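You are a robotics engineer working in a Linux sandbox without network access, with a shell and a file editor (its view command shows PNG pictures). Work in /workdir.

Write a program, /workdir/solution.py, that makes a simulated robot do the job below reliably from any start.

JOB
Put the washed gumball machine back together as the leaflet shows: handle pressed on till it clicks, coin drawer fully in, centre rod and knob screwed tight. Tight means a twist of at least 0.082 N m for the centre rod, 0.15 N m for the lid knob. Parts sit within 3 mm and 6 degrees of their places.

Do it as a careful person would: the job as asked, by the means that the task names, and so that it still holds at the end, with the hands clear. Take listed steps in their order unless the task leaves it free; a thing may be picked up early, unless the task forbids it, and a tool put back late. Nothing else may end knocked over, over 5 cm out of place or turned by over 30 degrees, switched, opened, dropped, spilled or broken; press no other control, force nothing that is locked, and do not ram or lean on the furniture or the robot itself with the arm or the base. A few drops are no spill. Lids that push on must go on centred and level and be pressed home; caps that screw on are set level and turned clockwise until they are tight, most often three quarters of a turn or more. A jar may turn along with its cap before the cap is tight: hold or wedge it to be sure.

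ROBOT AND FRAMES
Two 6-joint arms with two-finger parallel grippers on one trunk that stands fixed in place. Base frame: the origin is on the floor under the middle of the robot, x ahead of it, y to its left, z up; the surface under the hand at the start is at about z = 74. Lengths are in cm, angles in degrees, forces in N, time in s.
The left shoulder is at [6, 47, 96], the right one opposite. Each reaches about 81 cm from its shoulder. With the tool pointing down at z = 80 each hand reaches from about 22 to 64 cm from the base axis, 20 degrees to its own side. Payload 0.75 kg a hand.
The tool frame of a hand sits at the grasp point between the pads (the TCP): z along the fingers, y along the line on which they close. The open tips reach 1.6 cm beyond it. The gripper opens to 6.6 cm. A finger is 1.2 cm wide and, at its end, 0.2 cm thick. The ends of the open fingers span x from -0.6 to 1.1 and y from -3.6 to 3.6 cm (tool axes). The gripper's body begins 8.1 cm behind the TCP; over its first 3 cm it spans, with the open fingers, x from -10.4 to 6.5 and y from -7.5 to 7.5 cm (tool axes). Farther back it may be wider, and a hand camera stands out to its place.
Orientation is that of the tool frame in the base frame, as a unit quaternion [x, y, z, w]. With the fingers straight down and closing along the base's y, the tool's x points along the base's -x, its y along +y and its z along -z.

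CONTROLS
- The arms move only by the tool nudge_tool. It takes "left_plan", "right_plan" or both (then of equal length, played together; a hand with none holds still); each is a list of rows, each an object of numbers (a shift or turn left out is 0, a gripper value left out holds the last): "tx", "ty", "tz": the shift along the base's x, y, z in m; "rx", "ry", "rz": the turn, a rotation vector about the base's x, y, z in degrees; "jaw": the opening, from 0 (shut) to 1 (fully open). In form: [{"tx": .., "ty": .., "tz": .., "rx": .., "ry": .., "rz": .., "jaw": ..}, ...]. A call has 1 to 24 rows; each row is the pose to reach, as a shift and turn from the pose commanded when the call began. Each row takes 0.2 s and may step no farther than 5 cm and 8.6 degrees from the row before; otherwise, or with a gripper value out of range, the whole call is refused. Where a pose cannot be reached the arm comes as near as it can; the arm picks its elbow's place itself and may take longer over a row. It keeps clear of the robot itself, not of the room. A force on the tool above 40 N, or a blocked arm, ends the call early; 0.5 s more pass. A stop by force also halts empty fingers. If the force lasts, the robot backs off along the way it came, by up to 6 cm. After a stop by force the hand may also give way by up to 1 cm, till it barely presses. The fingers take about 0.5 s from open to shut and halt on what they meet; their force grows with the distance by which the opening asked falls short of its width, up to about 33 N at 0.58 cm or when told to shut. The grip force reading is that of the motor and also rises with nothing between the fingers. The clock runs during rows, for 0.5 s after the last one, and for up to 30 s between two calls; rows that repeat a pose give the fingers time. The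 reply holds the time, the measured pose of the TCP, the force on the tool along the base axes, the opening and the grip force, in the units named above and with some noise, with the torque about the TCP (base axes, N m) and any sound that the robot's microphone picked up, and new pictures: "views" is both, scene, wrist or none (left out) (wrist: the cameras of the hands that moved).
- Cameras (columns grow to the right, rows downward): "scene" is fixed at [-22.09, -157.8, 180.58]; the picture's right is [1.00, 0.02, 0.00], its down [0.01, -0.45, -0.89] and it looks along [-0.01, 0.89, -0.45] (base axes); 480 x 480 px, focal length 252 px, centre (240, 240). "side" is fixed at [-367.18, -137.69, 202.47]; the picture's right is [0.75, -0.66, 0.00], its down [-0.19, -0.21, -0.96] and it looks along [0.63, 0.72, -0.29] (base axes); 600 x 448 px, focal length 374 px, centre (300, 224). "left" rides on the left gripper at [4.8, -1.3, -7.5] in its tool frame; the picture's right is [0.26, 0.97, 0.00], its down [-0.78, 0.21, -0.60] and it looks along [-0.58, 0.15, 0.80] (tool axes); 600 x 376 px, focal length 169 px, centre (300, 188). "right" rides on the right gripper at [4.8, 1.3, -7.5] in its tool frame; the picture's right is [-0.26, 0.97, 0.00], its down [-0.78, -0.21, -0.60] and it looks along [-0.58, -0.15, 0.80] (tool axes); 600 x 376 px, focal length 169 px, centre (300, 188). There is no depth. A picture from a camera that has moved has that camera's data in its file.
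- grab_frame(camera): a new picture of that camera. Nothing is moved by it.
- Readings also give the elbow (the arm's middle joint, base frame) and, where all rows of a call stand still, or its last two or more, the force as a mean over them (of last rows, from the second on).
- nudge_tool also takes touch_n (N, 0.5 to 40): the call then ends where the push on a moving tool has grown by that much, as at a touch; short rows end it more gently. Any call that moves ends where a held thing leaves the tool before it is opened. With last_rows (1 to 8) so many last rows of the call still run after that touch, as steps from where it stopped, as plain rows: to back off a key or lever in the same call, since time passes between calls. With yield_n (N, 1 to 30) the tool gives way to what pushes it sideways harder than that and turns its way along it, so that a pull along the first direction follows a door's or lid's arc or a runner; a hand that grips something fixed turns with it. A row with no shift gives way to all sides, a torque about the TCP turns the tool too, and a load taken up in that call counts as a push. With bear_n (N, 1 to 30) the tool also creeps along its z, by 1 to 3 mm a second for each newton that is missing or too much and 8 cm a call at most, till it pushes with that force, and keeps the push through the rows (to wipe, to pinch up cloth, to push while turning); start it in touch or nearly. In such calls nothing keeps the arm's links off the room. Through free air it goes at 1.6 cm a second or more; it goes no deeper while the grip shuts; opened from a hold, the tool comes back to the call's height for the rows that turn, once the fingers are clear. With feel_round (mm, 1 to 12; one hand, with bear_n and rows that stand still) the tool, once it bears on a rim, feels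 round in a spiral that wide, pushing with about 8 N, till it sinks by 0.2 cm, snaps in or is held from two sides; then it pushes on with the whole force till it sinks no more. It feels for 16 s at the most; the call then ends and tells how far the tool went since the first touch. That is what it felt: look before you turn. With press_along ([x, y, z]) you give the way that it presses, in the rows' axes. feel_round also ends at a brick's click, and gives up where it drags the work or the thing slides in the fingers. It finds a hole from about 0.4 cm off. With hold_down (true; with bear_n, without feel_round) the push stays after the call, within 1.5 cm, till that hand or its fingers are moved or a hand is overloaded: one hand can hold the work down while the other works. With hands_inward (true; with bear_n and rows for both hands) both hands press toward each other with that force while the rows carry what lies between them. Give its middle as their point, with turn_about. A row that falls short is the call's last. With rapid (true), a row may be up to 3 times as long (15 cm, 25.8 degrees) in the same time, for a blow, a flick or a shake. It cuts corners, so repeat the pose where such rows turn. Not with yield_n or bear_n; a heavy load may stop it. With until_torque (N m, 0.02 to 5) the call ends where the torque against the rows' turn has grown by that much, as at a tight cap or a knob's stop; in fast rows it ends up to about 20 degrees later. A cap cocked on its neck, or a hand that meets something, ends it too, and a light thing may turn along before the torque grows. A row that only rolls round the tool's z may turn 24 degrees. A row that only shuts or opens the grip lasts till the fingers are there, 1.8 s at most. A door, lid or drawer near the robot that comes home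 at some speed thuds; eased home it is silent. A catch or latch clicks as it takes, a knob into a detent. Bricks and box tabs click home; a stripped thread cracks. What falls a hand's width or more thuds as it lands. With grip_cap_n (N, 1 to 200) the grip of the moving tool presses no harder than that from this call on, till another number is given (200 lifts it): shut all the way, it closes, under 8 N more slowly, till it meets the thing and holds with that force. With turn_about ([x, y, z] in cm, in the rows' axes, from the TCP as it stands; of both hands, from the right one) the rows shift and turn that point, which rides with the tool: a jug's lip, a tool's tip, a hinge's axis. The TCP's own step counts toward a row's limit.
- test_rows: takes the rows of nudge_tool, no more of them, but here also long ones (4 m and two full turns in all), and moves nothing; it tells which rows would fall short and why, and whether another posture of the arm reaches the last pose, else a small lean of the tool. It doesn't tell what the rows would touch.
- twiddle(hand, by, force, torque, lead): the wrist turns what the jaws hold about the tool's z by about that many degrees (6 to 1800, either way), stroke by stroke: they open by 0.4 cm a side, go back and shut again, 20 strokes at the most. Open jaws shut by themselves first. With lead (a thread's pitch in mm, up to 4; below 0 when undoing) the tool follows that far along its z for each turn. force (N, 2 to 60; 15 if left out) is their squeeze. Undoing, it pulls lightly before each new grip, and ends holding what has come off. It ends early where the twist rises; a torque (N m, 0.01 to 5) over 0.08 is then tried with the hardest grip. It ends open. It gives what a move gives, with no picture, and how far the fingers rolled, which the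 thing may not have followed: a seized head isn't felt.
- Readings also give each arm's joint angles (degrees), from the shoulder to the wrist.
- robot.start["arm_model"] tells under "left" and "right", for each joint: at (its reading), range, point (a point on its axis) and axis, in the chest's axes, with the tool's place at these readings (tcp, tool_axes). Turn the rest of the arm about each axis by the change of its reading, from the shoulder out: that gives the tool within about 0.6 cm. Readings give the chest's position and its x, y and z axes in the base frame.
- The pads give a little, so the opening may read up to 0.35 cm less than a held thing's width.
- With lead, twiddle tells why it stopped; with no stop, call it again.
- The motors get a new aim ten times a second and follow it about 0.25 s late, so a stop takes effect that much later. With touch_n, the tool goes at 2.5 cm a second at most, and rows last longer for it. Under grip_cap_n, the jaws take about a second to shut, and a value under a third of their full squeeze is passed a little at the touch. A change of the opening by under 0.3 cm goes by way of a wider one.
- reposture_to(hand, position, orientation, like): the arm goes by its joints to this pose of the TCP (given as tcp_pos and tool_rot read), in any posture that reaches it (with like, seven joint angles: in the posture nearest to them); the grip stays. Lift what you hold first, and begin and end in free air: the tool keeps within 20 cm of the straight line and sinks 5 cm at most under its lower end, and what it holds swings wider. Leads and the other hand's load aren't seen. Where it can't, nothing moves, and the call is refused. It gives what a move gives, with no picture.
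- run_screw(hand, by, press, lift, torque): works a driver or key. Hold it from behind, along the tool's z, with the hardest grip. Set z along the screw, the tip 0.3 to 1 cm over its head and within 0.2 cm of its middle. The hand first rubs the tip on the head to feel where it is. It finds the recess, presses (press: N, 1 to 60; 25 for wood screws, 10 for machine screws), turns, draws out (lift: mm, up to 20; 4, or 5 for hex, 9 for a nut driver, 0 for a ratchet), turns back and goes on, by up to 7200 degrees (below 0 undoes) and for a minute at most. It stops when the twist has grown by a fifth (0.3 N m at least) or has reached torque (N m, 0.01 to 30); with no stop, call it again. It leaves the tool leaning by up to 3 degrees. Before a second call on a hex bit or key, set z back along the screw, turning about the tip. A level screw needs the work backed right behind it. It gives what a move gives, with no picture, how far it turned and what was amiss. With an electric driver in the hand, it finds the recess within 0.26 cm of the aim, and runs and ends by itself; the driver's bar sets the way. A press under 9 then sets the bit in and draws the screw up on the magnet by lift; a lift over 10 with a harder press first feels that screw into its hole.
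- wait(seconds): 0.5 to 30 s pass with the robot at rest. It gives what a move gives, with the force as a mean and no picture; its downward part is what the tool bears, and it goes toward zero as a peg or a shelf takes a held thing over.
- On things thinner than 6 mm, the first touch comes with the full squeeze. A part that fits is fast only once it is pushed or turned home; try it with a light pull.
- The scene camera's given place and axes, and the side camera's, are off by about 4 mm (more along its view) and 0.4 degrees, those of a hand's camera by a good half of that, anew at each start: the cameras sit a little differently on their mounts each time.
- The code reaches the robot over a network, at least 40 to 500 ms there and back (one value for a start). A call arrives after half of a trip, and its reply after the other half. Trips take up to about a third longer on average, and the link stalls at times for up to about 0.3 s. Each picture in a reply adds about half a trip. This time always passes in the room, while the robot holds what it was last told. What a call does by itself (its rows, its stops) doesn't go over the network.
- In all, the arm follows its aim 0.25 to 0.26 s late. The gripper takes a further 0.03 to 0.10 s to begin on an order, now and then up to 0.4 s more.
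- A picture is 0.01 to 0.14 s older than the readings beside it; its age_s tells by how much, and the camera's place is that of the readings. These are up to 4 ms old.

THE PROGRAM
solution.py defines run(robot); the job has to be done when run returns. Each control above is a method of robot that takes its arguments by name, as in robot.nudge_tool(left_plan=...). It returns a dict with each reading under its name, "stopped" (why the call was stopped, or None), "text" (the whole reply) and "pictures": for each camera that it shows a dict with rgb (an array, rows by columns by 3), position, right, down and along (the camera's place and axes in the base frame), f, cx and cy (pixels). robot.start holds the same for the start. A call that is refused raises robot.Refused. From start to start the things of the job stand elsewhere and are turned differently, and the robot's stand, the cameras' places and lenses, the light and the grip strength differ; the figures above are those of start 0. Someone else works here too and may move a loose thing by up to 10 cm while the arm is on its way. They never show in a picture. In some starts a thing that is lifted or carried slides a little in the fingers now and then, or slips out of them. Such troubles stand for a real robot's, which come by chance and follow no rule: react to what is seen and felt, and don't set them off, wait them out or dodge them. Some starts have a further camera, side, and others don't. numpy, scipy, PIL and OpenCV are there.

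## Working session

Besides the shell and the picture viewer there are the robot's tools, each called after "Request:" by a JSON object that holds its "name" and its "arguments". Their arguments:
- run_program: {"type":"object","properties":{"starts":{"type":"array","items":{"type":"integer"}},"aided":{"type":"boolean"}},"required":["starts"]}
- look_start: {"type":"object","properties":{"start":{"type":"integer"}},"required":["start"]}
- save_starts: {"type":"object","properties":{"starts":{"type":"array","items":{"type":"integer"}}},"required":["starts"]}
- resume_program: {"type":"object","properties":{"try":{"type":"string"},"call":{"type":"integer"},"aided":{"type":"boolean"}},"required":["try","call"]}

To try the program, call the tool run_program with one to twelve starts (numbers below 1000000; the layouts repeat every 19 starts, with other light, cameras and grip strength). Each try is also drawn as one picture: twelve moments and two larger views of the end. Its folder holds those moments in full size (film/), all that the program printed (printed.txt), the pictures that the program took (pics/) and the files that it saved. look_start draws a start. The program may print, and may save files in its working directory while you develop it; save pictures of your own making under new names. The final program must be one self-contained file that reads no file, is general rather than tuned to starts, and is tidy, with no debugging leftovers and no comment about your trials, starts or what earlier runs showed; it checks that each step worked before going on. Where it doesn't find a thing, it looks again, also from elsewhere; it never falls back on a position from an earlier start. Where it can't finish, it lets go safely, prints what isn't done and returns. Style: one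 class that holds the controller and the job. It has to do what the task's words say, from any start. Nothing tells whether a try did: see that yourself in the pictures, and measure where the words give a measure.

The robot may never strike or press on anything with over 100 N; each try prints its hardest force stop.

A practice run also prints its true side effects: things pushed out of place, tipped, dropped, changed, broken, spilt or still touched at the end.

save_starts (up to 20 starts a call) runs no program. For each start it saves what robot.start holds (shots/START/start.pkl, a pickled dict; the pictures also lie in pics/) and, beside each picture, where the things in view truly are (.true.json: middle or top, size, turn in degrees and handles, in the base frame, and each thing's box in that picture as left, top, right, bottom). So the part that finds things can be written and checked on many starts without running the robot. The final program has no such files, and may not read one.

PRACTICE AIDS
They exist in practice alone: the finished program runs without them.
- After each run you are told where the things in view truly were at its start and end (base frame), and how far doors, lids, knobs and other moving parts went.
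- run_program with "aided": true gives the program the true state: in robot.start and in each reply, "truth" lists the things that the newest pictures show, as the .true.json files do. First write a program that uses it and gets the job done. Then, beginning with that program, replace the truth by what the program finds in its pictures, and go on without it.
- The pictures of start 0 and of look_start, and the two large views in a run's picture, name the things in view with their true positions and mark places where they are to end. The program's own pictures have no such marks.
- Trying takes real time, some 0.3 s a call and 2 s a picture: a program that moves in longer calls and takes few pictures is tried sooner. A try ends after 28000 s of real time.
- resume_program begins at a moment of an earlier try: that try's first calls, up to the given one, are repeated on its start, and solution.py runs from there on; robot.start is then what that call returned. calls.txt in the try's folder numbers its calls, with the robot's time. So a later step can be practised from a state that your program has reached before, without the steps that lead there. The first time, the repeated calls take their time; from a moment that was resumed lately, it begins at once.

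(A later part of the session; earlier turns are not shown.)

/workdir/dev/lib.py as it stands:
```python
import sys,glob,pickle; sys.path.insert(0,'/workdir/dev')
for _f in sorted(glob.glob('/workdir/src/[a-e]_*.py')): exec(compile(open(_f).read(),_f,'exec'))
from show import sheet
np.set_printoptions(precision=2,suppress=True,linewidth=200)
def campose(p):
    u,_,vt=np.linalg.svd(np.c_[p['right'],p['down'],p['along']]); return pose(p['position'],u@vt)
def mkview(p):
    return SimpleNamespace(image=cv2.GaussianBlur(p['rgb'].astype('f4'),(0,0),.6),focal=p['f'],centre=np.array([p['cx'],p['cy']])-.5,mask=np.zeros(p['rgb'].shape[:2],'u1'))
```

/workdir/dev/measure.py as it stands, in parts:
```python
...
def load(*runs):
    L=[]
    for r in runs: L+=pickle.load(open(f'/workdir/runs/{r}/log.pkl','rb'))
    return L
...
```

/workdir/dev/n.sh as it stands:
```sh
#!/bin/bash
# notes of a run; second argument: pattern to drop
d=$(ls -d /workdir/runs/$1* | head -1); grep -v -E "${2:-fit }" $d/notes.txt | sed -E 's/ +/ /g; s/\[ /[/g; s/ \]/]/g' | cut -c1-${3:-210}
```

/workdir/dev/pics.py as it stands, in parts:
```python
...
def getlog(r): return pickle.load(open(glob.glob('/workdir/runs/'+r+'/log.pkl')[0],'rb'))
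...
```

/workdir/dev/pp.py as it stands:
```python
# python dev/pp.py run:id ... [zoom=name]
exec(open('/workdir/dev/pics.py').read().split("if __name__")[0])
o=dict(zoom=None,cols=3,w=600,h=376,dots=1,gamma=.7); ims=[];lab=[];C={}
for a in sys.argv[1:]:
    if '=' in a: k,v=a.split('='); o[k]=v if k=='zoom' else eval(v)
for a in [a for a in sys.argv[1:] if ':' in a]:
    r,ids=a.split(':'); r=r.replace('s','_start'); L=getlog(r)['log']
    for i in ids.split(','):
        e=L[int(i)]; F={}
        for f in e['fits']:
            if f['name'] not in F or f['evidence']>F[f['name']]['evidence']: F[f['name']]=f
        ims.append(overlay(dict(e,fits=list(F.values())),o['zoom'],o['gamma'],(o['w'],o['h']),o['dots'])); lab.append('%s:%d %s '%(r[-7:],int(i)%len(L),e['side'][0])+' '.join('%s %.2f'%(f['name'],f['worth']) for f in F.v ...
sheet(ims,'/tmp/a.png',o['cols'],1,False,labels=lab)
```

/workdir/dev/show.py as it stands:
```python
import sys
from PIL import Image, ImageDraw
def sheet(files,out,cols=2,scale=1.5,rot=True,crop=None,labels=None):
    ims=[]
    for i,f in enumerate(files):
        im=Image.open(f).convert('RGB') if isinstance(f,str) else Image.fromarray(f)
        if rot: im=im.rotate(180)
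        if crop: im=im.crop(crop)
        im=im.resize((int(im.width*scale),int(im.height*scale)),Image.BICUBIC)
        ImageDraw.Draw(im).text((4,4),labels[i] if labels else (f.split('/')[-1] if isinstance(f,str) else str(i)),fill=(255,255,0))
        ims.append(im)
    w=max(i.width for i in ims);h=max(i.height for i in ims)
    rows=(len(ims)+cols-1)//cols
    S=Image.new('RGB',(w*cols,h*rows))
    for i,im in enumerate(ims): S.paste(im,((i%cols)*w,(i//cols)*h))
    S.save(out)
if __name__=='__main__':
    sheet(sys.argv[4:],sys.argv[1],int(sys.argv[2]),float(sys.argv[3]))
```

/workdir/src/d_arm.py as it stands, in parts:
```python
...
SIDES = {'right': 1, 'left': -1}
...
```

View /workdir/runs/025_start13/film.png

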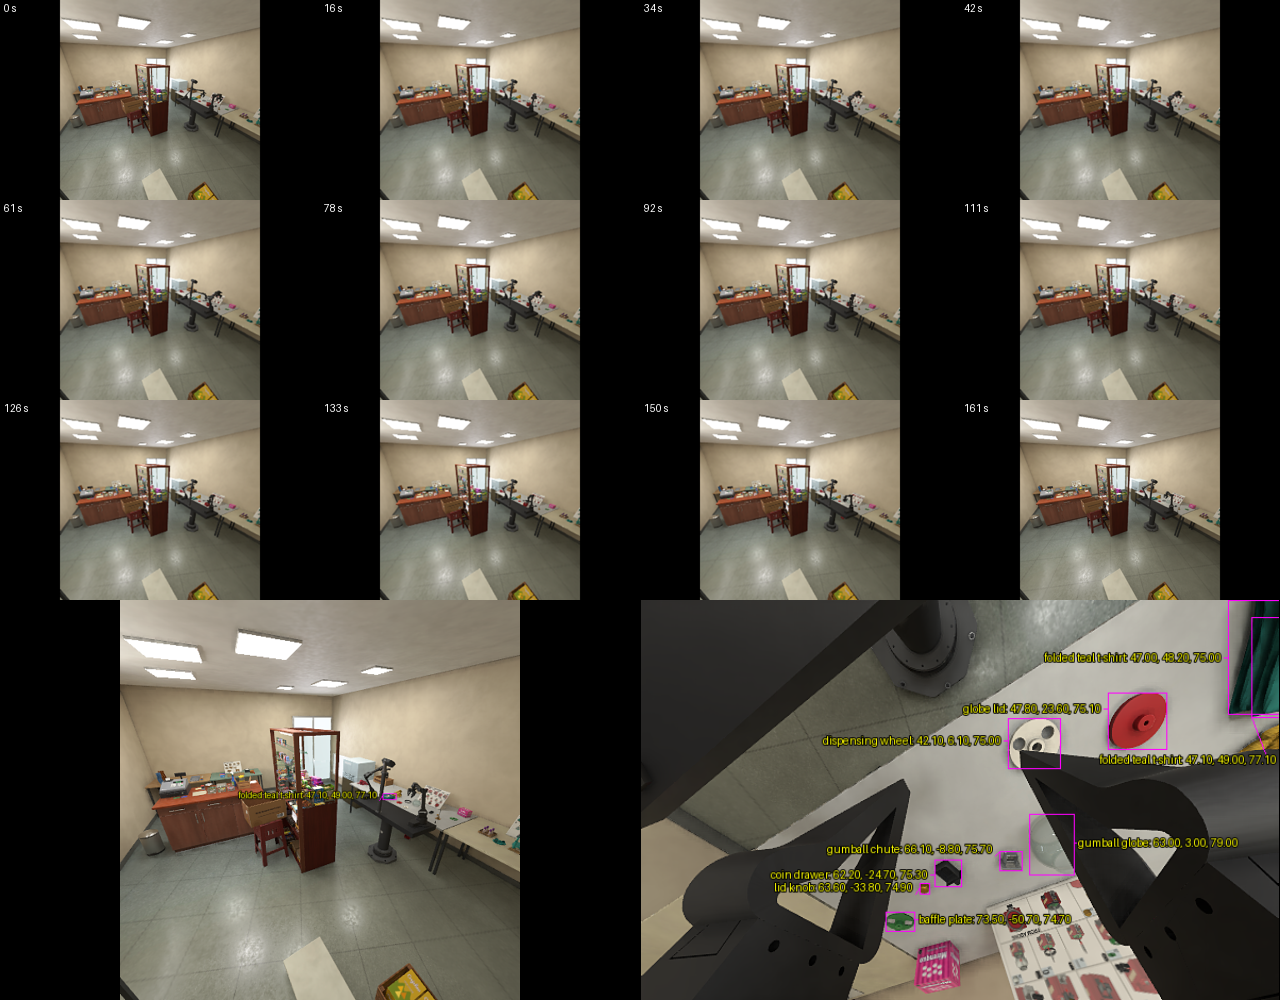

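```bash
cd /workdir; cat dev/pics.py dev/logs.py | head -60; dev/n.sh 025_start9 'fit |offset' 150 | sed -n '10,200p' | grep -v -E 'stroke|take|gap|twist' | head -70
```

```text
# python dev/pics.py RUN ids... : overlays of the fits
exec(open('/workdir/dev/lib.py').read())
def overlay(e,zoom=None,gamma=.7,size=(600,376),dots=True):
    im=(255*(cv2.imdecode(e['rgb'],1)/255.)**gamma).astype('u1'); W,H=size
    fits=e['fits'] if zoom in(None,'all') else [f for f in e['fits'] if f['name']==zoom][-1:]
    u=np.concatenate([f['uv'] for f in fits]+[np.zeros((0,2))])
    c,s=np.array([300,188.]),W/600
    if zoom and len(u)>3:
        c=(u.min(0)+u.max(0))/2; s=min(6,(np.array(size)/((u.max(0)-u.min(0))*1.1+16)).min())
    im=cv2.warpAffine(im,np.array([[s,0,W/2-s*c[0]],[0,s,H/2-s*c[1]]]),size,flags=cv2.INTER_CUBIC)
    for k,f in enumerate(e['fits'] if dots else []):
        for q in f['uv']: cv2.circle(im,tuple(np.round((np.array(size)/2+s*(q-c))*16).astype(int).tolist()),10 if s<1.5 else 14,[(0,255,255),(0,255,0),(255,0,255),(255,255,0)][k%4],-1,cv2.LINE_AA,4)
    return im
def getlog(r): return pickle.load(open(glob.glob('/workdir/runs/'+r+'/log.pkl')[0],'rb'))
if __name__=='__main__':
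    L=getlog(sys.argv[1])['log']; ids=[]; o=dict(zoom=None,cols=3,w=600,h=376,dots=1,gamma=.7)
    for a in sys.argv[2:]:
        if '=' in a: k,v=a.split('='); o[k]=v if k=='zoom' else eval(v)
        elif '-' in a[1:]: ids+=range(int(a.split('-')[0]),int(a.split('-')[1])+1)
        else: ids.append(int(a))
    ids=[i for i in ids if i<len(L)]
    sheet([overlay(L[i],o['zoom'],o['gamma'],(o['w'],o['h']),o['dots']) for i in ids],'/tmp/a.png',o['cols'],1,False,labels=['%d %s '%(i,L[i]['side'][0])+' '.join('%s %.2f'%(f['name'],f['score']) for f in L[i]['fits']) for i in ids])
import sys; sys.path.insert(0,'/workdir/dev')
from kin import *
from show import sheet
import pickle,cv2
def load(*runs):
    L=[]
    for r in runs: L+=pickle.load(open(f'/workdir/runs/{r}/log.pkl','rb'))
    return L
def proj(p,X):
    X=np.asarray(X,float)-p['position']; z=X@p['along']
    return np.stack([X@p['right']/z*p['f']+p['cx'],X@p['down']/z*p['f']+p['cy']],-1)
def lookat(p,T,half,n=440,gamma=1.0):
    d=np.asarray(T)-p['position']; D=np.linalg.norm(d); d/=D
    up=np.array([0,0,1.]) if abs(d[2])<.97 else np.array([1.,0,0])
    r=np.cross(d,up); r/=np.linalg.norm(r); dn=np.cross(d,r)
    g=np.linspace(-half,half,n); U,V=np.meshgrid(g,g)
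    uv=proj(p,T+U[...,None]*r+V[...,None]*dn)-.5
    im=cv2.remap(p['rgb'],uv[...,0].astype('f4'),uv[...,1].astype('f4'),cv2.INTER_CUBIC)
    return (255*(im/255.)**gamma).astype('u1')
def partsheet(L,name,half,out,cols=4,n=440,gamma=1.):
    ims=[];lab=[]
    for i,(tag,h,p,t,l) in enumerate(L):
        if tag.startswith(name):
            T=np.array([x for x in t if x['name']==name][0]['centre'])
            ims.append(lookat(p,T,half,n,gamma)); lab.append('%d %s'%(i,tag))
    sheet(ims,out,cols,1,False,labels=lab)
[94 c37 p14] SURVEYED
[94 c37 p14] DRAG right [43.5 -10.5] -84.32 0.79
[139 c58 p21] now [44.24 -11.67] -86.07
[139 c58 p21] truth body [43.9, -11.8, 78.5] yaw -86.00 tilt 0 [74.0, 83.0]
[139 c58 p21] INSTALL drawer
[139 c58 p21] MOVE drawer 2.90 [44.37 -39.53]
[165 c71 p24] FIND drawer
[165 c71 p24] truth drawer [30.9, -14.6, 75.3] yaw 174.00 tilt 0 [74.0, 76.7]
[165 c71 p24] INSTALL drawer
[165 c71 p24] MOVE drawer 2.77 [40.68 -34.19]
[205 c89 p29] truth drawer [40.8, -34.2, 75.3] yaw -69.00 tilt 0 [74.0, 76.7]
[217 c97 p32] fetched drawer hold [-0.04 0.02 0. -0.01 0.33 -0.35]
[255 c121 p40] seated True
[255 c121 p40] TRUE drawer in body [3.84 0.03 1.9] yaw 0.00 tilt 0 body [43.9, -11.8, 78.5] -86.00 0
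[255 c121 p40] DONE drawer
[255 c121 p40] INSTALL chute
[285 c133 p43] fetched chute hold [-0.01 -0.02 -0.01 -0.35 0.09 -0.17]
[463 c253 p60] seated True
[463 c253 p60] TRUE chute in body [-0.05 -7.01 2.3] yaw 0.00 tilt 1 body [43.9, -11.8, 78.5] -87.00 0
[463 c253 p60] DONE chute
[463 c253 p60] INSTALL plate
[490 c263 p63] fetched plate hold [0.03 -0.2 -0.08 -0.05 -0.89 -0.3]
[523 c283 p70] seated True
[523 c283 p70] TRUE plate in body [-0.01 -6.41 6.4] yaw 0.00 tilt 91 body [43.9, -11.8, 78.5] -87.00 0
[523 c283 p70] DONE plate
[523 c283 p70] DRAG right [36. -7.] 168.01 0.30
[571 c305 p77] now [35.85 -6.7] -174.38
[571 c305 p77] truth body [35.8, -6.4, 78.5] yaw -175.00 tilt 0 [74.0, 83.0]
[571 c305 p77] INSTALL handle
[571 c305 p77] MOVE handle 3.36 [40.53 15.51]
[613 c324 p82] truth handle [40.9, 15.4, 75.2] yaw -49.00 tilt 0 [74.0, 76.4]
[635 c337 p85] fetched handle hold [-0.04 0.02 -0.07 -0.2 0.33 0.04]
[701 c375 p91] <nudge_tool> heard: snap
[722 c384 p92] seated True
[722 c384 p92] TRUE handle in body [0.06 -7.45 5.5] yaw 0.00 tilt 91 body [35.8, -6.4, 78.5] -174.00 0
[722 c384 p92] DONE handle
[722 c384 p92] INSTALL wheel
[739 c394 p95] fetched wheel hold [-0.01 0.02 -0.08 0.2 0.6 -0.12]
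[815 c443 p105] seated True
[815 c443 p105] TRUE wheel in body [-0.05 0.11 7.2] yaw -119.00 tilt 0 body [35.8, -6.4, 78.5] -174.00 0
[815 c443 p105] DONE wheel
[815 c443 p105] INSTALL baffle
[839 c454 p108] fetched baffle hold [-0. 0. -0.04 -0.07 0.06 -0.13]
[864 c471 p113] seated True
[864 c471 p113] TRUE baffle in body [-0.07 -0.09 8.9] yaw -180.00 tilt 0 body [35.8, -6.4, 78.5] -174.00 0
[864 c471 p113] DONE baffle
[864 c471 p113] INSTALL rod
[888 c484 p116] fetched rod hold [0.12 -0.1 -0.01 -0.49 -0.38 -0.]
[1064 c558 p125] <nudge_tool> stopped in row 7 (right hand): the torque grew by the amount asked; the commanded pose is now the measured one
[1102 c586 p127] seated True
[1102 c586 p127] TRUE rod in body [0.03 -0. 14.6] yaw 8.00 tilt 0 body [35.7, -6.7, 78.5] -175.00 0
[1102 c586 p127] DONE rod
[1102 c586 p127] INSTALL ring
[1130 c597 p130] fetched ring hold [0.19 0.03 -0.2 0.99 -0.73 0.87]
[1177 c619 p136] seated True
[1177 c619 p136] TRUE ring in body [0.03 -0. 9.4] yaw 142.00 tilt 0 body [35.7, -6.7, 78.5] -175.00 0
[1177 c619 p136] DONE ring
[1177 c619 p136] INSTALL globe
[1207 c634 p139] fetched globe hold [-0.14 -0.07 -0.13 -0.62 -0.12 -0.4]
[1246 c653 p145] seated True
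[1246 c653 p145] TRUE globe in body [-0.06 0.01 14.3] yaw -101.00 tilt 0 body [35.7, -6.7, 78.5] -175.00 0
[1246 c653 p145] DONE globe
[1246 c653 p145] INSTALL lid
[1274 c667 p148] fetched lid hold [-0.01 -0.04 -0.19 -0.48 -0.21 0.02]
[1288 c671 p149] TROUBLE the body is not where it was lose < sight < review < present < install
[1322 c684 p152] FIND body
[1322 c684 p152] truth body [35.7, -6.7, 78.5] yaw -175.00 tilt 0 [74.0, 83.0]
[1322 c684 p152] INSTALL lid
[1349 c698 p155] fetched lid hold [-0.1 -0.01 -0.2 0.05 0.54 -0.05]
[1356 c701 p156] TROUBLE the body is not where it was lose < sight < review < present < install
```

```bash
cd /workdir; export OMP_NUM_THREADS=1; dev/n.sh 025_start9 'xxx' 170 | grep -A1 -B3 'c671 p149'|head; dev/n.sh 025_start1 'xxx' 170 | grep -B4 'TROUBLE the body'|head -6;  dev/n.sh 025_start1 'xxx' 170 | grep -E 'pic (2[0-9][0-9])' | grep machine | tail -3; python dev/pp.py 025s9:147,148 025s1:-1 025s7:-2,-3,-4 cols=3 w=500 h=313
```

```text
[1271 c665 p147] gap 2.62 of 2.64
[1274 c667 p148] fit lid pic 147 score 0.90 weight 78.05 share 0.59 off [-0.01 -0.04 -0. -0.18 -0.03 0.02] sd [0.1 0.1 0.1 1.4 1. 0.8]
[1274 c667 p148] fetched lid hold [-0.01 -0.04 -0.19 -0.48 -0.21 0.02]
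[1288 c671 p149] fit lid pic 148 score 0.76 weight 78.05 share 0.59 off [-0. 0. -0. 0. 0. 0.] sd [0. 0. 0. 0. 0. 0.]
[1288 c671 p149] fit lid pic 148 score 0.80 weight 78.04 share 0.59 off [-0. 0.02 -0.01 0.05 0.04 0.] sd [0. 0.1 0.1 1. 0.6 0.1]
[1288 c671 p149] fit machine pic 148 score -1 weight 4.87 share 0.00 off [0. 0. 0. 0. 0. 0.] sd [0.2 0.2 0.1 0.2 0.2 0.7]
[1288 c671 p149] TROUBLE the body is not where it was lose < sight < review < present < install
[1288 c671 p149] offset free_hand [-0.17 0.06 5.11] [-0.3 0.1 -0.3] [0. 8. -6.]
[1302 c675 p150] fit lid pic 149 score 0.83 weight 78.05 share 0.59 off [-0. 0. -0. 0. 0. -0.] sd [0. 0. 0. 0. 0. 0.]
[1909 c999 p195] fetched lid hold [-0.04 0.02 -0.09 -0.2 -0.63 0.01]
[1915 c1001 p196] fit lid pic 195 score 0.75 weight 81.10 share 0.63 off [-0. 0. -0. 0. 0. -0.] sd [0. 0. 0. 0. 0. 0.]
[1915 c1001 p196] fit lid pic 195 score 0.86 weight 80.94 share 0.63 off [-0.02 0.01 -0.02 0.25 0.36 -0.] sd [0.1 0. 0.1 0.8 0.9 0.1]
[1915 c1001 p196] fit machine pic 195 score -1 weight 4.32 share 0.00 off [0. 0. 0. 0. 0. 0.] sd [0.2 0.2 0.1 0.2 0.2 0.5]
[1915 c1001 p196] TROUBLE the body is not where it was lose < sight < review < present < install
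--
[2175 c1110 p224] fit machine pic 223 score -1 weight 0.51 share 0.00 off [0. 0. 0. 0. 0. 0.] sd [0.2 0.2 0.1 0.2 0.2 0.5]
[2211 c1123 p227] fit machine pic 226 score 0.59 weight 480.05 share 0.45 off [0.04 -0.02 -0.03 0.09 0.21 0.22] sd [0.7 0.7 0.1 0.2 0.2 5.7]
[2238 c1135 p231] fit machine pic 230 score -1 weight 0.51 share 0.00 off [0. 0. 0. 0. 0. 0.] sd [0.2 0.2 0.1 0.2 0.2 0.4]
```

View /tmp/a.png

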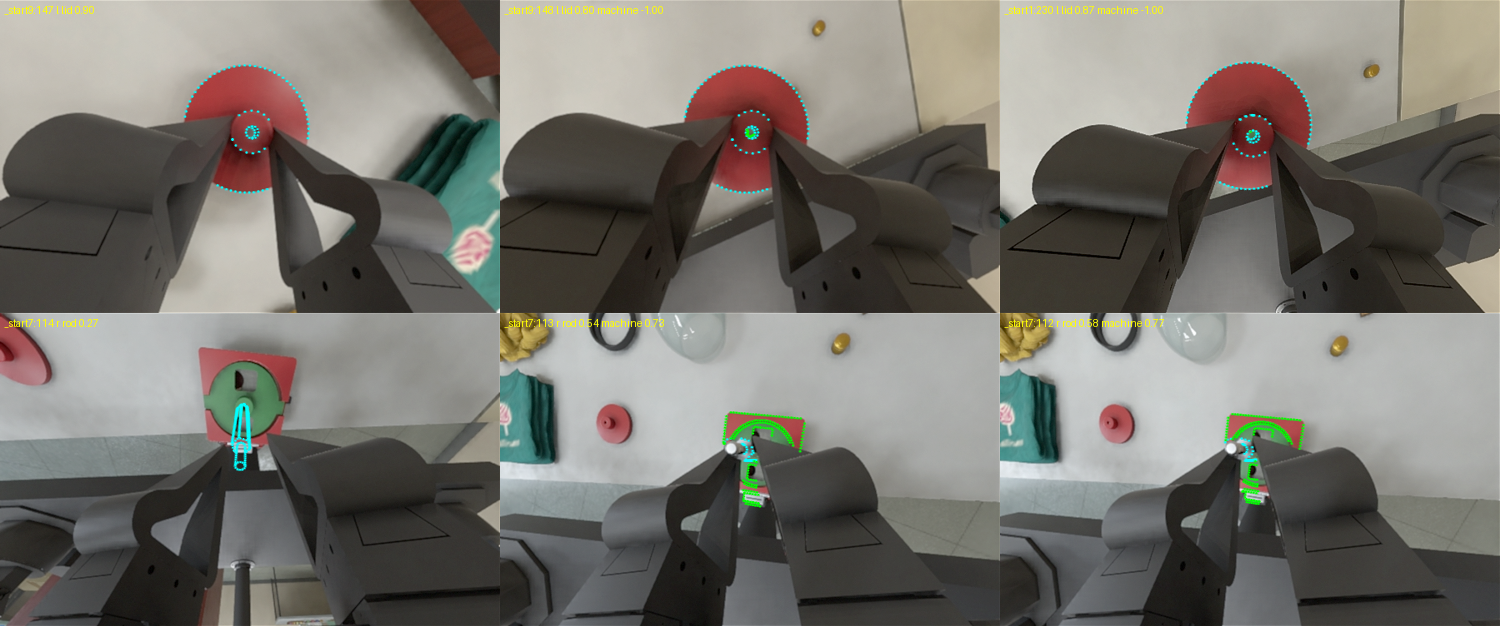

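```bash
cd /workdir; dev/n.sh 025_start7 'xxx' 170 | sed -n '/INSTALL rod/,$p' | head -50
```

```text
[925 c433 p108] INSTALL rod
[925 c433 p108] take rod right lean 30.00 cost 4.21
[941 c437 p109] fit rod pic 108 score 0.63 weight 37.27 share 0.87 off [-0.07 0.02 -0.02 -0.01 0.06 -0.02] sd [0.1 0.1 0.1 0.2 0.2 0.6]
[944 c439 p110] fit rod pic 109 score 0.62 weight 37.67 share 0.82 off [-0.01 0.01 -0.06 -0.03 0.06 0.04] sd [0.1 0.1 0.1 0.2 0.2 0.6]
[955 c445 p110] gap 1.11 of 1.21
[958 c447 p111] fit rod pic 110 score 0.63 weight 14.23 share 0.20 off [-0.03 0.03 -0.03 0.41 0.19 0.] sd [0.2 0.2 0.1 1. 1.4 0.8]
[958 c447 p111] fetched rod hold [0.04 -0. 0.01 0.27 -0.07 0.]
[977 c451 p112] fit rod pic 111 score 0.45 weight 14.23 share 0.20 off [-0. -0. 0. 0. -0. 0.] sd [0. 0. 0. 0. 0. 0.]
[977 c451 p112] fit rod pic 111 score 0.48 weight 17.63 share 0.21 off [0.38 -0.22 0.02 -1.05 -1.86 0.01] sd [0.2 0.1 0.1 0.6 1. 0.1]
[977 c451 p112] fit rod pic 111 score 0.54 weight 17.64 share 0.20 off [0.47 -0.26 -0.13 -1.17 -2.39 0.] sd [0.5 0.3 0.3 1.3 2.2 0.4]
[977 c451 p112] fit rod pic 111 score 0.46 weight 12.90 share 0.24 off [0.45 -0.28 0.03 -1.69 -3.03 0.02] sd [0.5 0.3 0.1 1.8 3. 0.3]
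[977 c451 p112] fit rod pic 111 score 0.40 weight 19.30 share 0.23 off [-0.08 0.01 -0.09 0.39 0.88 -0.01] sd [0.5 0.3 0.1 1.8 3. 0.3]
[977 c451 p112] fit rod pic 111 score 0.31 weight 27.21 share 0.44 off [-0.29 0.2 -0.04 1.09 1.99 -0.04] sd [0.5 0.3 0.1 1.8 3. 0.3]
[977 c451 p112] fit rod pic 111 score 0.24 weight 32.92 share 0.37 off [-0.78 0.46 0.11 2.37 3.91 -0.05] sd [0.5 0.3 0.1 1.8 3. 0.3]
[977 c451 p112] fit rod pic 111 score 0.34 weight 40.63 share 0.55 off [-0.14 0.05 0.02 0.27 0.52 -0.02] sd [0.5 0.3 0.1 1.8 3. 0.3]
[977 c451 p112] fit rod pic 111 score 0.18 weight 43.30 share 0.36 off [-0.16 0.1 0. 0.46 0.79 -0.02] sd [0.5 0.3 0.1 1.8 3. 0.3]
[977 c451 p112] fit rod pic 111 score 0.27 weight 53.32 share 0.61 off [0.21 -0.16 0.03 -0.6 -0.79 0.03] sd [0.5 0.3 0.1 1.8 3. 0.3]
[977 c451 p112] fit rod pic 111 score 0.20 weight 52.90 share 0.37 off [0.28 -0.16 -0.08 -0.71 -1.21 -0.01] sd [0.5 0.3 0.1 1.8 3. 0.3]
[977 c451 p112] fit machine pic 111 score 0.75 weight 124.84 share 0.12 off [0.01 -0.01 0.07 -0.02 -0.02 -0.19] sd [0.2 0.2 0.1 0.2 0.2 0.3]
[981 c453 p113] fit rod pic 112 score 0.46 weight 17.64 share 0.20 off [-0. -0. -0. 0. -0. -0.] sd [0. 0. 0. 0. 0. 0.]
[981 c453 p113] fit rod pic 112 score 0.58 weight 17.99 share 0.22 off [0.08 -0.05 -0.01 -0.28 -0.5 0.] sd [0.2 0.1 0.1 0.6 1. 0.1]
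[981 c453 p113] fit machine pic 112 score 0.77 weight 125.20 share 0.11 off [-0.05 -0.01 0.07 -0.02 0.05 -0.1] sd [0.1 0.1 0.1 0.2 0.2 0.3]
[991 c459 p114] fit rod pic 113 score 0.50 weight 17.99 share 0.22 off [-0. -0. 0. 0. -0. 0.] sd [0. 0. 0. 0. 0. 0.]
[991 c459 p114] fit rod pic 113 score 0.54 weight 18.21 share 0.22 off [0.06 -0.03 0.02 -0.14 -0.31 0.] sd [0.2 0.1 0.1 0.6 1. 0.1]
[991 c459 p114] fit machine pic 113 score 0.73 weight 136.93 share 0.11 off [-0.04 0. 0.08 -0.01 -0.02 -0.18] sd [0.3 0.2 0.1 0.2 0.2 1.7]
[991 c459 p114] offset enter [-0. -0.03 1.81] [-0. 0.3 0.1] [2. 2. -2.]
[1015 c470 p114] <nudge_tool> heard: thud, thud
[1017 c470 p114] take rod right lean 0.00 cost 4.21
[1021 c472 p115] fit rod pic 114 score 0.27 weight 69.78 share 0.89 off [-0.11 -0.3 0.02 -0.04 0.07 -3.95] sd [0.3 0.3 0.1 0.2 0.2 4.2]
[1021 c472 p115] TROUBLE the centre rod is not where it was lose < sight < take < take < straighten
[1030 c477 p116] FIND rod
[1030 c477 p116] truth rod [12.2, -14.4, 5.2] yaw -134.00 tilt 90 [4.6, 5.8]
[1030 c477 p116] EXC find:2054 < persist:1914 < assemble:1931 < <lambda>:2056 < dev_run:2020 ValueError('tilted')
[1030 c477 p116] real 829.08 cpu 101.28
```

```bash
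cd /workdir; for s in 4 6; do echo == $s; dev/n.sh 025_start$s 'fit |offset' 110 | sed -n '/INSTALL rod/,/DONE rod/p;/INSTALL lid/,$p' | grep -v -E 'nudge_tool|INSTALL|DONE' | sed -E 's/^\[([0-9]+) c[0-9]+ p([0-9]+)\]/\1/' | awk '/twist/{printf "%s(%s,%s) ", $3,$5,$7; next} /stroke/{printf "[%s %d z%s g%s] ",$3,$4,$6,$8; next} {print}'; done;  dev/n.sh 025_start1 'fit ' 130 | sed -n '/INSTALL rod/,/DONE rod/p' | grep -v -E 'stroke|twist'
```

```text
== 4
845 take rod right lean 30.00 cost 4.00
858 gap 1.09 of 1.21
861 fetched rod hold [-0.04 -0.04 -0.05 -0.17 0.01 0.19]
906 take rod left lean 0.00 cost 4.00
927 gap 1.08 of 1.21
[True 268 z18.82 g1.09] [True 298 z18.62 g1.09] [True 298 z18.51 g1.10] [True 298 z18.44 g1.09] [True 297 z18.53 g1.11] [True 296 z18.40 g1.07] [False 273 z18.43 g1.09] 0.14(160.30,-0.23) 0.17(158.18,-0.61) 1127 seated True
1127 TRUE rod in body [-0.04 0.02 14.6] yaw 149.00 tilt 0 body [29.1, 3.4, 78.5] 40.00 0
1291 take lid left lean 10.00 cost 0.34
1309 gap 2.53 of 2.64
1311 fetched lid hold [0.02 -0.03 0.01 0.08 0.21 -0.03]
1361 seated True
1361 TRUE lid in body [0.04 -0.04 19.7] yaw -22.00 tilt 0 body [29.1, 3.4, 78.5] 40.00 0
1361 MOVE knob 7.14 [41.05 0.63]
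1361 take knob right lean 10.00 cost 7.14
1391 gap 2.46 of 2.56
1406 truth knob [41.1, 1.3, 74.9] yaw -50.00 tilt 0 [74.0, 75.8]
1406 take knob left lean 0.00 cost 2.86
1431 gap 2.50 of 2.56
1433 fetched knob hold [0. 0.01 -0.06 -0.01 -0.56 0.03]
[True 301 z23.05 g2.52] [True 294 z22.80 g2.39] [True 299 z22.88 g2.47] [True 299 z22.78 g2.53] [False 258 z22.89 g2.48] 0.18(119.54,-0.53) 0.14(116.82,-0.32) 0.12(114.26,-0.26) 0.14(112.00,-0.50) 0.12(109.50,-0.50) 0.14(106.99,-0.49) 0.13(104.40,-0.40) 0.17(102.09,-0.59) 0.12(99.78,-0.78) 0.17(97.04,-0.54) 0.20(94.72,-0.72) 0.16(92.24,-0.73) 0.23(90.04,-1.04) 0.23(87.32,-0.82) [False 1 z23.01 g2.51] 0.23(144.06,-0.76) 0.22(141.50,-0.70) 0.23(139.02,-0.72) 0.16(136.23,-0.43) 0.19(134.01,-0.72) 0.20(131.24,-0.44) 0.17(129.11,-0.81) 0.11(126.30,-0.51) 0.17(123.81,-0.51) 0.17(121.58,-0.79) 0.16(118.80,-0.50) 0.14(116.42,-0.63) 0.17(113.80,-0.51) 0.20(111.42,-0.62) [False 1 z22.96 g2.48] 0.19(108.33,-0.65) 0.20(105.71,-0.53) 0.19(103.40,-0.72) 0.24(100.92,-0.74) 0.26(98.59,-0.91) 1842 seated True
1842 TRUE knob in body [0.05 0.04 21.8] yaw -60.00 tilt 0 body [28.3, 3.8, 78.5] 33.00 0
1849 real 1837.58 cpu 189.60
== 6
731 take rod right lean 0.00 cost 0.37
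745 gap 1.10 of 1.21
748 fetched rod hold [-0.08 0.04 -0.03 0.22 0.3 0.15]
[True 301 z18.98 g1.10] [True 297 z18.63 g1.10] [True 299 z18.58 g1.10] [True 300 z18.58 g1.10] [True 299 z18.59 g1.12] [True 300 z18.58 g1.11] [False 228 z18.66 g1.09] 0.09(-148.73,0.50) 0.16(-146.51,0.79) 0.19(-144.18,0.96) 995 seated True
995 TRUE rod in body [0.07 0.01 14.6] yaw 88.00 tilt 0 body [31.4, -7.8, 78.5] -94.00 0
1141 take lid left lean 30.00 cost 1.61
1166 gap 2.52 of 2.64
1169 fetched lid hold [-0.01 -0.02 -0.12 -0.05 -0.1 -0.08]
1231 seated True
1231 TRUE lid in body [0.07 0.01 19.7] yaw 38.00 tilt 0 body [31.4, -7.8, 78.5] -94.00 0
1231 take knob right lean 0.00 cost 0.51
1250 gap 2.46 of 2.56
1252 fetched knob hold [-0.01 -0.01 0.06 0.07 -0.41 0.04]
[True 289 z23.01 g2.40] [True 299 z23.03 g2.52] [True 299 z22.86 g2.48] [True 299 z22.91 g2.46] [False 269 z22.95 g2.47] 0.14(-107.18,0.83) 0.16(-104.43,0.59) 0.12(-102.10,0.76) 0.11(-99.67,0.83) 0.15(-96.76,0.42) 0.17(-94.49,0.65) 0.16(-91.80,0.46) 0.17(-89.69,0.85) 0.19(-87.08,0.74) 0.15(-84.40,0.56) 0.17(-81.98,0.64) 0.19(-79.59,0.75) 0.16(-76.97,0.63) 0.09(-74.17,0.33) [False 2 z22.99 g2.47] 0.10(-127.31,0.46) 0.15(-125.02,0.67) 0.14(-122.51,0.66) 0.17(-119.91,0.56) 0.15(-117.72,0.86) 0.17(-114.98,0.63) 0.17(-112.40,0.54) 0.18(-109.79,0.43) 0.17(-107.19,0.34) 0.16(-104.70,0.35) 0.05(-102.17,0.31) [False 2 z23.00 g2.45] 0.10(-157.38,0.74) 0.14(-154.57,0.43) 0.12(-152.40,0.76) 0.08(-149.56,0.42) 0.14(-147.36,0.72) 0.18(-145.07,0.93) 0.17(-142.30,0.65) 0.10(-139.17,0.03) 0.15(-137.44,0.79) 0.10(-134.71,0.57) 0.05(-131.87,0.23) [False 4 z23.09 g2.51] 0.01(-125.27,0.17) 0.12(-123.29,0.69) 0.18(-120.70,0.60) 0.21(-118.40,0.80) 0.17(-115.81,0.71) 0.20(-113.39,0.79) 0.16(-110.50,0.40) 0.23(-108.59,0.99) 0.24(-105.88,0.78) 0.21(-103.51,0.91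) 0.17(-100.67,0.57) 0.15(-98.18,0.58) 0.08(-95.57,0.47) [False 2 z23.03 g2.48] 0.09(-150.50,0.41) 0.11(-148.48,0.89) 0.14(-145.47,0.38) 0.16(-143.36,0.77) 0.19(-140.82,0.73) 0.12(-138.25,0.66) 0.12(-135.58,0.49) 0.08(-133.05,0.46) [False 2 z23.00 g2.51] 0.00(-129.00,0.17) 0.03(-126.69,0.36) 0.08(-124.07,0.24) 0.07(-121.38,0.06) 0.05(-119.28,0.45) [False 2 z23.07 g2.48] 0.09(-114.98,0.47) 0.13(-112.68,0.67) 0.17(-110.37,0.86) 0.16(-107.47,0.46) 0.19(-105.29,0.77) 0.16(-102.87,0.86) 0.19(-100.16,0.65) 0.17(-97.57,0.56) 0.22(-95.29,0.78) 0.07(-92.40,0.39) [False 2 z23.05 g2.48] 0.13(-148.16,0.69) 0.09(-145.27,0.29) 0.10(-143.18,0.70) 0.12(-140.36,0.38) 0.21(-138.29,0.81) 0.15(-135.59,0.62) 0.15(-133.29,0.82) 0.13(-130.58,0.60) 0.13(-127.98,0.50) 0.06(-125.18,0.20) [False 4 z22.99 g2.51] 0.01(-118.48,0.27) 0.12(-116.38,0.68) 0.07(-113.79,0.58) 0.21(-111.41,0.71) 0.23(-109.31,1.11) 0.27(-106.79,1.08) 2169 seated True
2169 TRUE knob in body [0.04 0.01 21.8] yaw -24.00 tilt 0 body [31.3, -8.5, 78.5] -98.00 0
2178 real 2438.11 cpu 177.66
[1312 c719 p148] INSTALL rod
[1312 c719 p148] take rod right lean 40.00 cost 5.21
[1335 c727 p150] gap 1.11 of 1.21
[1337 c729 p151] fetched rod hold [-0.27 -0.04 0.01 -0.4 0.94 -0.17]
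[1353 c739 p154] offset enter [0.02 -0.02 1.37] [-0.1 -0.2 -0.5] [-1. -1. -3.]
[1372 c750 p154] take rod right lean 0.00 cost 5.21
[1391 c759 p156] gap 1.10 of 1.21
[1563 c833 p163] <nudge_tool> stopped in row 12 (right hand): the torque grew by the amount asked; the commanded pose is now the m
[1609 c863 p165] seated True
[1609 c863 p165] TRUE rod in body [-0.03 -0.04 14.6] yaw 69.00 tilt 0 body [33.8, -3.2, 78.5] 29.00 0
[1609 c863 p165] DONE rod
```

```bash
cd /workdir; dev/n.sh 025_start1 'fit ' 120 | sed -n '/INSTALL drawer/,/DONE drawer/p' | sed -E 's/^\[([0-9]+) c[0-9]+ p([0-9]+)\]/\1 p\2/' | head -70; echo; dev/n.sh 025_start9 'fit ' 120 | sed -n '/INSTALL chute/,/DONE chute/p' | sed -E 's/^\[([0-9]+) c[0-9]+ p([0-9]+)\]/\1 p\2/'
```

```text
138 p19 INSTALL drawer
138 p19 take drawer right lean 25.00 cost 2.12
160 p21 gap 1.09 of 1.12
163 p22 fetched drawer hold [0.04 -0.01 0.03 -0.33 0.35 0.07]
210 p25 offset enter [5.85 0.27 0.62] [-0.3 -8.1 2.1] [11. -8. 0.]
226 p26 offset enter [5.2 0.27 0.74] [-0. -6.9 3.1] [2. -2. -2.]
226 p26 offset push_home [5.2 0.27 0.74] [-0. -6.9 3.1] [2. -2. -2.]
239 p30 offset push_home [0.03 0.09 0.03] [-0. -0.1 -0.1] [13. -7. 1.]
254 p33 TROUBLE the coin drawer is not in its place lose < is_seated < is_seated < install < install
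262 p34 FIND drawer
262 p34 truth drawer [42.7, 2.9, 75.9] yaw -95.00 tilt 0 [74.6, 77.3]
262 p34 INSTALL drawer
262 p34 take drawer right lean 30.00 cost 1.41
273 p36 gap 1.04 of 1.12
276 p37 fetched drawer hold [0. -0.03 0.05 -0.93 -0.36 0.27]
305 p40 offset enter [5.78 0.34 0.85] [-0.2 -7.8 2.6] [5. -2. 1.]
321 p41 offset enter [5.84 0.29 0.58] [-0.2 -8. 2.3] [-0. 2. -2.]
341 p42 offset enter [5.82 0.31 0.64] [-0.3 -7.6 2.6] [13. -11. 2.]
362 p43 offset enter [5.78 0.28 0.6] [-0.1 -7.8 1.7] [8. -6. -1.]
374 p44 offset enter [5.82 0.31 0.44] [-0.6 -7.7 2.6] [1. 3. -0.]
390 p45 offset enter [5.82 0.39 0.59] [0.1 -7.5 3.2] [-1. 9. 2.]
411 p46 offset enter [6.09 0.7 0.56] [-0.4 -7.9 2.6] [6. -0. 0.]
424 p47 offset enter [5.84 0.35 0.51] [0.1 -7.9 3.2] [-1. 8. 1.]
448 p48 offset enter [5.86 0.35 0.63] [-0.2 -7.8 3.8] [3. -3. -1.]
465 p49 offset enter [5.85 0.32 0.48] [-0.2 -7.9 3.7] [5. -0. 0.]
494 p50 offset enter [5.97 0.3 0.06] [-0.5 -7.9 3.] [5. -6. -1.]
518 p51 offset enter [5.85 0.27 0.59] [-0.2 -8. 3.2] [14. -15. -1.]
528 p52 offset enter [5.88 0.17 0.19] [-0.2 -7.8 3.] [13. -15. -0.]
562 p53 offset enter [6.05 1.1 0.6] [0.1 -6.9 1.1] [-0. 6. -2.]
583 p54 offset enter [5.82 0.39 0.77] [-0.2 -7.9 3.4] [14. -16. -1.]
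598 p55 offset enter [5.99 0.32 0.02] [-0.6 -6.3 2.8] [7. -4. -1.]
601 p55 TROUBLE the coin drawer does not go in attempts < enter < install < install < persist
601 p55 offset free_hand [6.58 0.13 0.37] [0.4 -8.8 4.7] [-4. 6. -0.]
629 p57 INSTALL drawer
629 p57 take drawer right lean 35.00 cost 3.04
645 p59 gap 1.10 of 1.12
647 p60 fetched drawer hold [0.01 -0.01 0.01 -0.11 0.01 0.14]
684 p63 offset enter [5.89 0.41 0.46] [-0.1 -7.8 3.5] [13. -14. -0.]
696 p64 offset enter [5.91 0.38 0.3] [-0.2 -8. 3.2] [9. -9. -1.]
712 p65 offset enter [5.83 0.47 0.76] [0.4 -7. 4.6] [-1. 10. 2.]
734 p66 offset enter [5.06 0.24 0.8] [0.2 -7.1 3.8] [3. -6. -0.]
734 p66 offset push_home [5.06 0.24 0.8] [0.2 -7.1 3.8] [3. -6. -0.]
748 p70 offset push_home [0.04 0.06 0.05] [-0. -0.2 0.4] [7. -7. -1.]
765 p73 TROUBLE the coin drawer is not in its place lose < is_seated < is_seated < install < install
774 p74 FIND drawer
774 p74 truth drawer [44.0, 4.4, 75.9] yaw -84.00 tilt 0 [74.6, 77.3]
774 p74 INSTALL drawer
774 p74 take drawer right lean 40.00 cost 2.12
785 p76 gap 1.12 of 1.12
788 p77 fetched drawer hold [-0.01 -0.03 0.02 -0.9 -0.61 0.43]
816 p80 offset enter [5.28 0.37 0.6] [0.2 -7.3 4.1] [-4. 8. -2.]
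816 p80 offset push_home [5.28 0.37 0.6] [0.2 -7.3 4.1] [-4. 8. -2.]
830 p84 offset push_home [0.03 0.1 0.04] [0. 0.5 -0.] [7. -8. -1.]
836 p85 seated True
836 p85 TRUE drawer in body [3.86 -0. 1.9] yaw 0.00 tilt 0 body [43.2, 8.2, 78.5] -84.00 0
836 p85 DONE drawer

255 p40 INSTALL chute
255 p40 take chute right lean 25.00 cost 3.44
282 p42 gap 3.13 of 3.10
285 p43 fetched chute hold [-0.01 -0.02 -0.01 -0.35 0.09 -0.17]
302 p46 offset enter [-0.21 0.02 8.12] [0.2 0.9 0.] [3. -4. 2.]
322 p47 offset enter [-0.11 0.02 7.95] [-0.1 0.2 0.] [8. -7. 0.]
336 p48 offset enter [-0.2 0.02 8.11] [0.2 0.6 -0.1] [-3. -1. 5.]
358 p49 offset enter [-0.16 0.02 8.04] [0.1 0.6 -0.1] [-3. -0. 1.]
383 p50 offset enter [-0.13 0.02 8.] [0.1 0.2 -0.1] [7. -5. -0.]
399 p51 offset enter [-0.1 0.03 7.93] [-0.1 0.5 -0.1] [-3. 0. 1.]
416 p52 offset enter [-0.17 0.02 8.08] [-0.1 0.5 -0.1] [-2. -2. 6.]
427 p53 offset enter [-0.16 0.03 8.05] [0.1 0.2 -0.2] [1. -3. 4.]
442 p54 offset enter [-0.02 0.02 7.79] [0.1 0.5 0.1] [-2. 0. -3.]
442 p54 offset push_home [-0.02 0.02 7.79] [0.1 0.5 0.1] [-2. 0. -3.]
457 p59 offset push_home [-0.08 0.03 0.17] [0.1 0.2 -0.3] [5. -7. 5.]
463 p60 seated True
463 p60 TRUE chute in body [-0.05 -7.01 2.3] yaw 0.00 tilt 1 body [43.9, -11.8, 78.5] -87.00 0
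463 p60 DONE chute
```

```bash
cd /workdir; export OMP_NUM_THREADS=1; cat > /tmp/k.py <<'E'
exec(open('/workdir/dev/pics.py').read().split("if __name__")[0])
for r in sys.argv[1:]:
    D=getlog(r); L=D['log']; W=D['wr']; print(r)
    last=None
    for i,e in enumerate(L):
        t=e['truth']
        if 'knob' in t and t['knob']['centre'][2]>90:
            s=SIDES[e['side']]
            rolled=0
            if last is not None:
                ws=[w for w in W if last<=w['call']<=e['call'] and w['side']==e['side']]
                for a,b in zip(ws,ws[1:]):
                    if b['held']: rolled+=s*(b['read'][5]-a['read'][5])
            last=e['call']
            print(i,e['call'],'held' if e['held'] else '    ','rolled %.0f'%rolled,*['%s %s %s'%(n,t[n]['yaw'],t[n]['foot_top_z'][0] if n=='knob' else '') for n in('knob','lid','globe','rod','body') if n in t])
E
python /tmp/k.py 025_start4 025_start6; python -c "
import json;d=json.load(open('/workdir/shots/4/pics/000_right.true.json'));print(d if isinstance(d,dict) and 0 else (d if isinstance(d,list) else d['things'])[:2])"
```

```text
025_start4
166 753 held rolled 0 knob 19.0 97.6 lid 18.0  globe 118.0  rod -171.0  body 40.0 
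167 755 held rolled 0 knob 20.0 96.2 lid 18.0  globe 118.0  rod -171.0  body 40.0 
168 772      rolled 301 knob 75.0 95.2 lid 12.0  globe 112.0  rod -177.0  body 34.0 
169 784      rolled 294 knob 139.0 95.1 lid 12.0  globe 112.0  rod -177.0  body 34.0 
170 795      rolled 299 knob -159.0 95.0 lid 12.0  globe 112.0  rod -177.0  body 34.0 
171 805      rolled 300 knob -99.0 95.0 lid 12.0  globe 112.0  rod -177.0  body 34.0 
172 818      rolled 258 knob 3.0 94.9 lid 12.0  globe 112.0  rod -177.0  body 34.0 
173 896      rolled 34 knob -12.0 94.9 lid 11.0  globe 111.0  rod -177.0  body 34.0 
174 905      rolled 1 knob -17.0 94.9 lid 11.0  globe 111.0  rod -177.0  body 34.0 
175 981      rolled 34 knob -23.0 94.9 lid 9.0  globe 110.0  rod -177.0  body 33.0 
176 992      rolled 2 knob -24.0 94.9 lid 9.0  globe 110.0  rod -177.0  body 33.0 
177 1024      rolled 11 knob -27.0 94.9 lid 9.0  globe 109.0  rod -177.0  body 33.0 
025_start6
147 619 held rolled 0 knob -75.0 97.4 lid -56.0  globe 128.0  rod -6.0  body -94.0 
148 621 held rolled 0 knob -76.0 96.2 lid -56.0  globe 128.0  rod -6.0  body -94.0 
149 636      rolled 289 knob 4.0 95.2 lid -56.0  globe 128.0  rod -6.0  body -94.0 
150 645      rolled 300 knob 66.0 95.1 lid -56.0  globe 128.0  rod -6.0  body -94.0 
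151 655      rolled 300 knob 125.0 95.0 lid -56.0  globe 128.0  rod -6.0  body -94.0 
152 666      rolled 300 knob -175.0 95.0 lid -56.0  globe 128.0  rod -6.0  body -94.0 
153 676      rolled 269 knob -79.0 94.9 lid -57.0  globe 127.0  rod -6.0  body -95.0 
154 755      rolled 35 knob -101.0 94.9 lid -60.0  globe 125.0  rod -8.0  body -97.0 
155 765      rolled 2 knob -103.0 94.9 lid -60.0  globe 125.0  rod -8.0  body -97.0 
156 826      rolled 27 knob -107.0 94.9 lid -61.0  globe 124.0  rod -9.0  body -97.0 
157 837      rolled 2 knob -108.0 94.9 lid -61.0  globe 124.0  rod -8.0  body -97.0 
158 899      rolled 27 knob -111.0 94.9 lid -62.0  globe 124.0  rod -9.0  body -97.0 
159 911      rolled 4 knob -109.0 94.9 lid -62.0  globe 124.0  rod -9.0  body -97.0 
160 983      rolled 32 knob -114.0 94.9 lid -63.0  globe 123.0  rod -9.0  body -97.0 
161 995      rolled 2 knob -114.0 94.9 lid -63.0  globe 123.0  rod -9.0  body -97.0 
162 1042      rolled 20 knob -117.0 94.9 lid -64.0  globe 122.0  rod -9.0  body -98.0 
163 1052      rolled 2 knob -114.0 94.9 lid -64.0  globe 122.0  rod -9.0  body -98.0 
164 1083      rolled 12 knob -114.0 94.9 lid -64.0  globe 122.0  rod -9.0  body -98.0 
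165 1092      rolled 2 knob -114.0 94.9 lid -64.0  globe 122.0  rod -9.0  body -98.0 
166 1148      rolled 25 knob -118.0 94.9 lid -65.0  globe 122.0  rod -9.0  body -98.0 
167 1160      rolled 2 knob -117.0 94.9 lid -65.0  globe 122.0  rod -9.0  body -98.0 
168 1216      rolled 25 knob -120.0 94.9 lid -65.0  globe 121.0  rod -9.0  body -98.0 
169 1228      rolled 4 knob -119.0 94.9 lid -65.0  globe 121.0  rod -9.0  body -98.0 
170 1264      rolled 14 knob -122.0 94.9 lid -66.0  globe 121.0  rod -9.0  body -98.0 
[{'name': 'gumball machine body', 'centre': [27.2, 0.5, 78.5], 'size': [11.0, 11.8, 9.0], 'yaw': -161.0, 'tilt': 0, 'foot_top_z': [74.0, 83.0], 'box': [360, 0, 450, 43]}, {'name': 'coin drawer', 'centre': [33.1, 16.5, 75.3], 'size': [8.1, 4.8, 2.7], 'yaw': 70.0, 'tilt': 0, 'foot_top_z': [74.0, 76.7]}]
```

```bash
cd /workdir; export OMP_NUM_THREADS=1; python dev/pp.py 025s13:0,1,2,3,4,5,6,7 cols=3 w=600 h=376 dots=0 gamma=1
```

```text
(no output)
```

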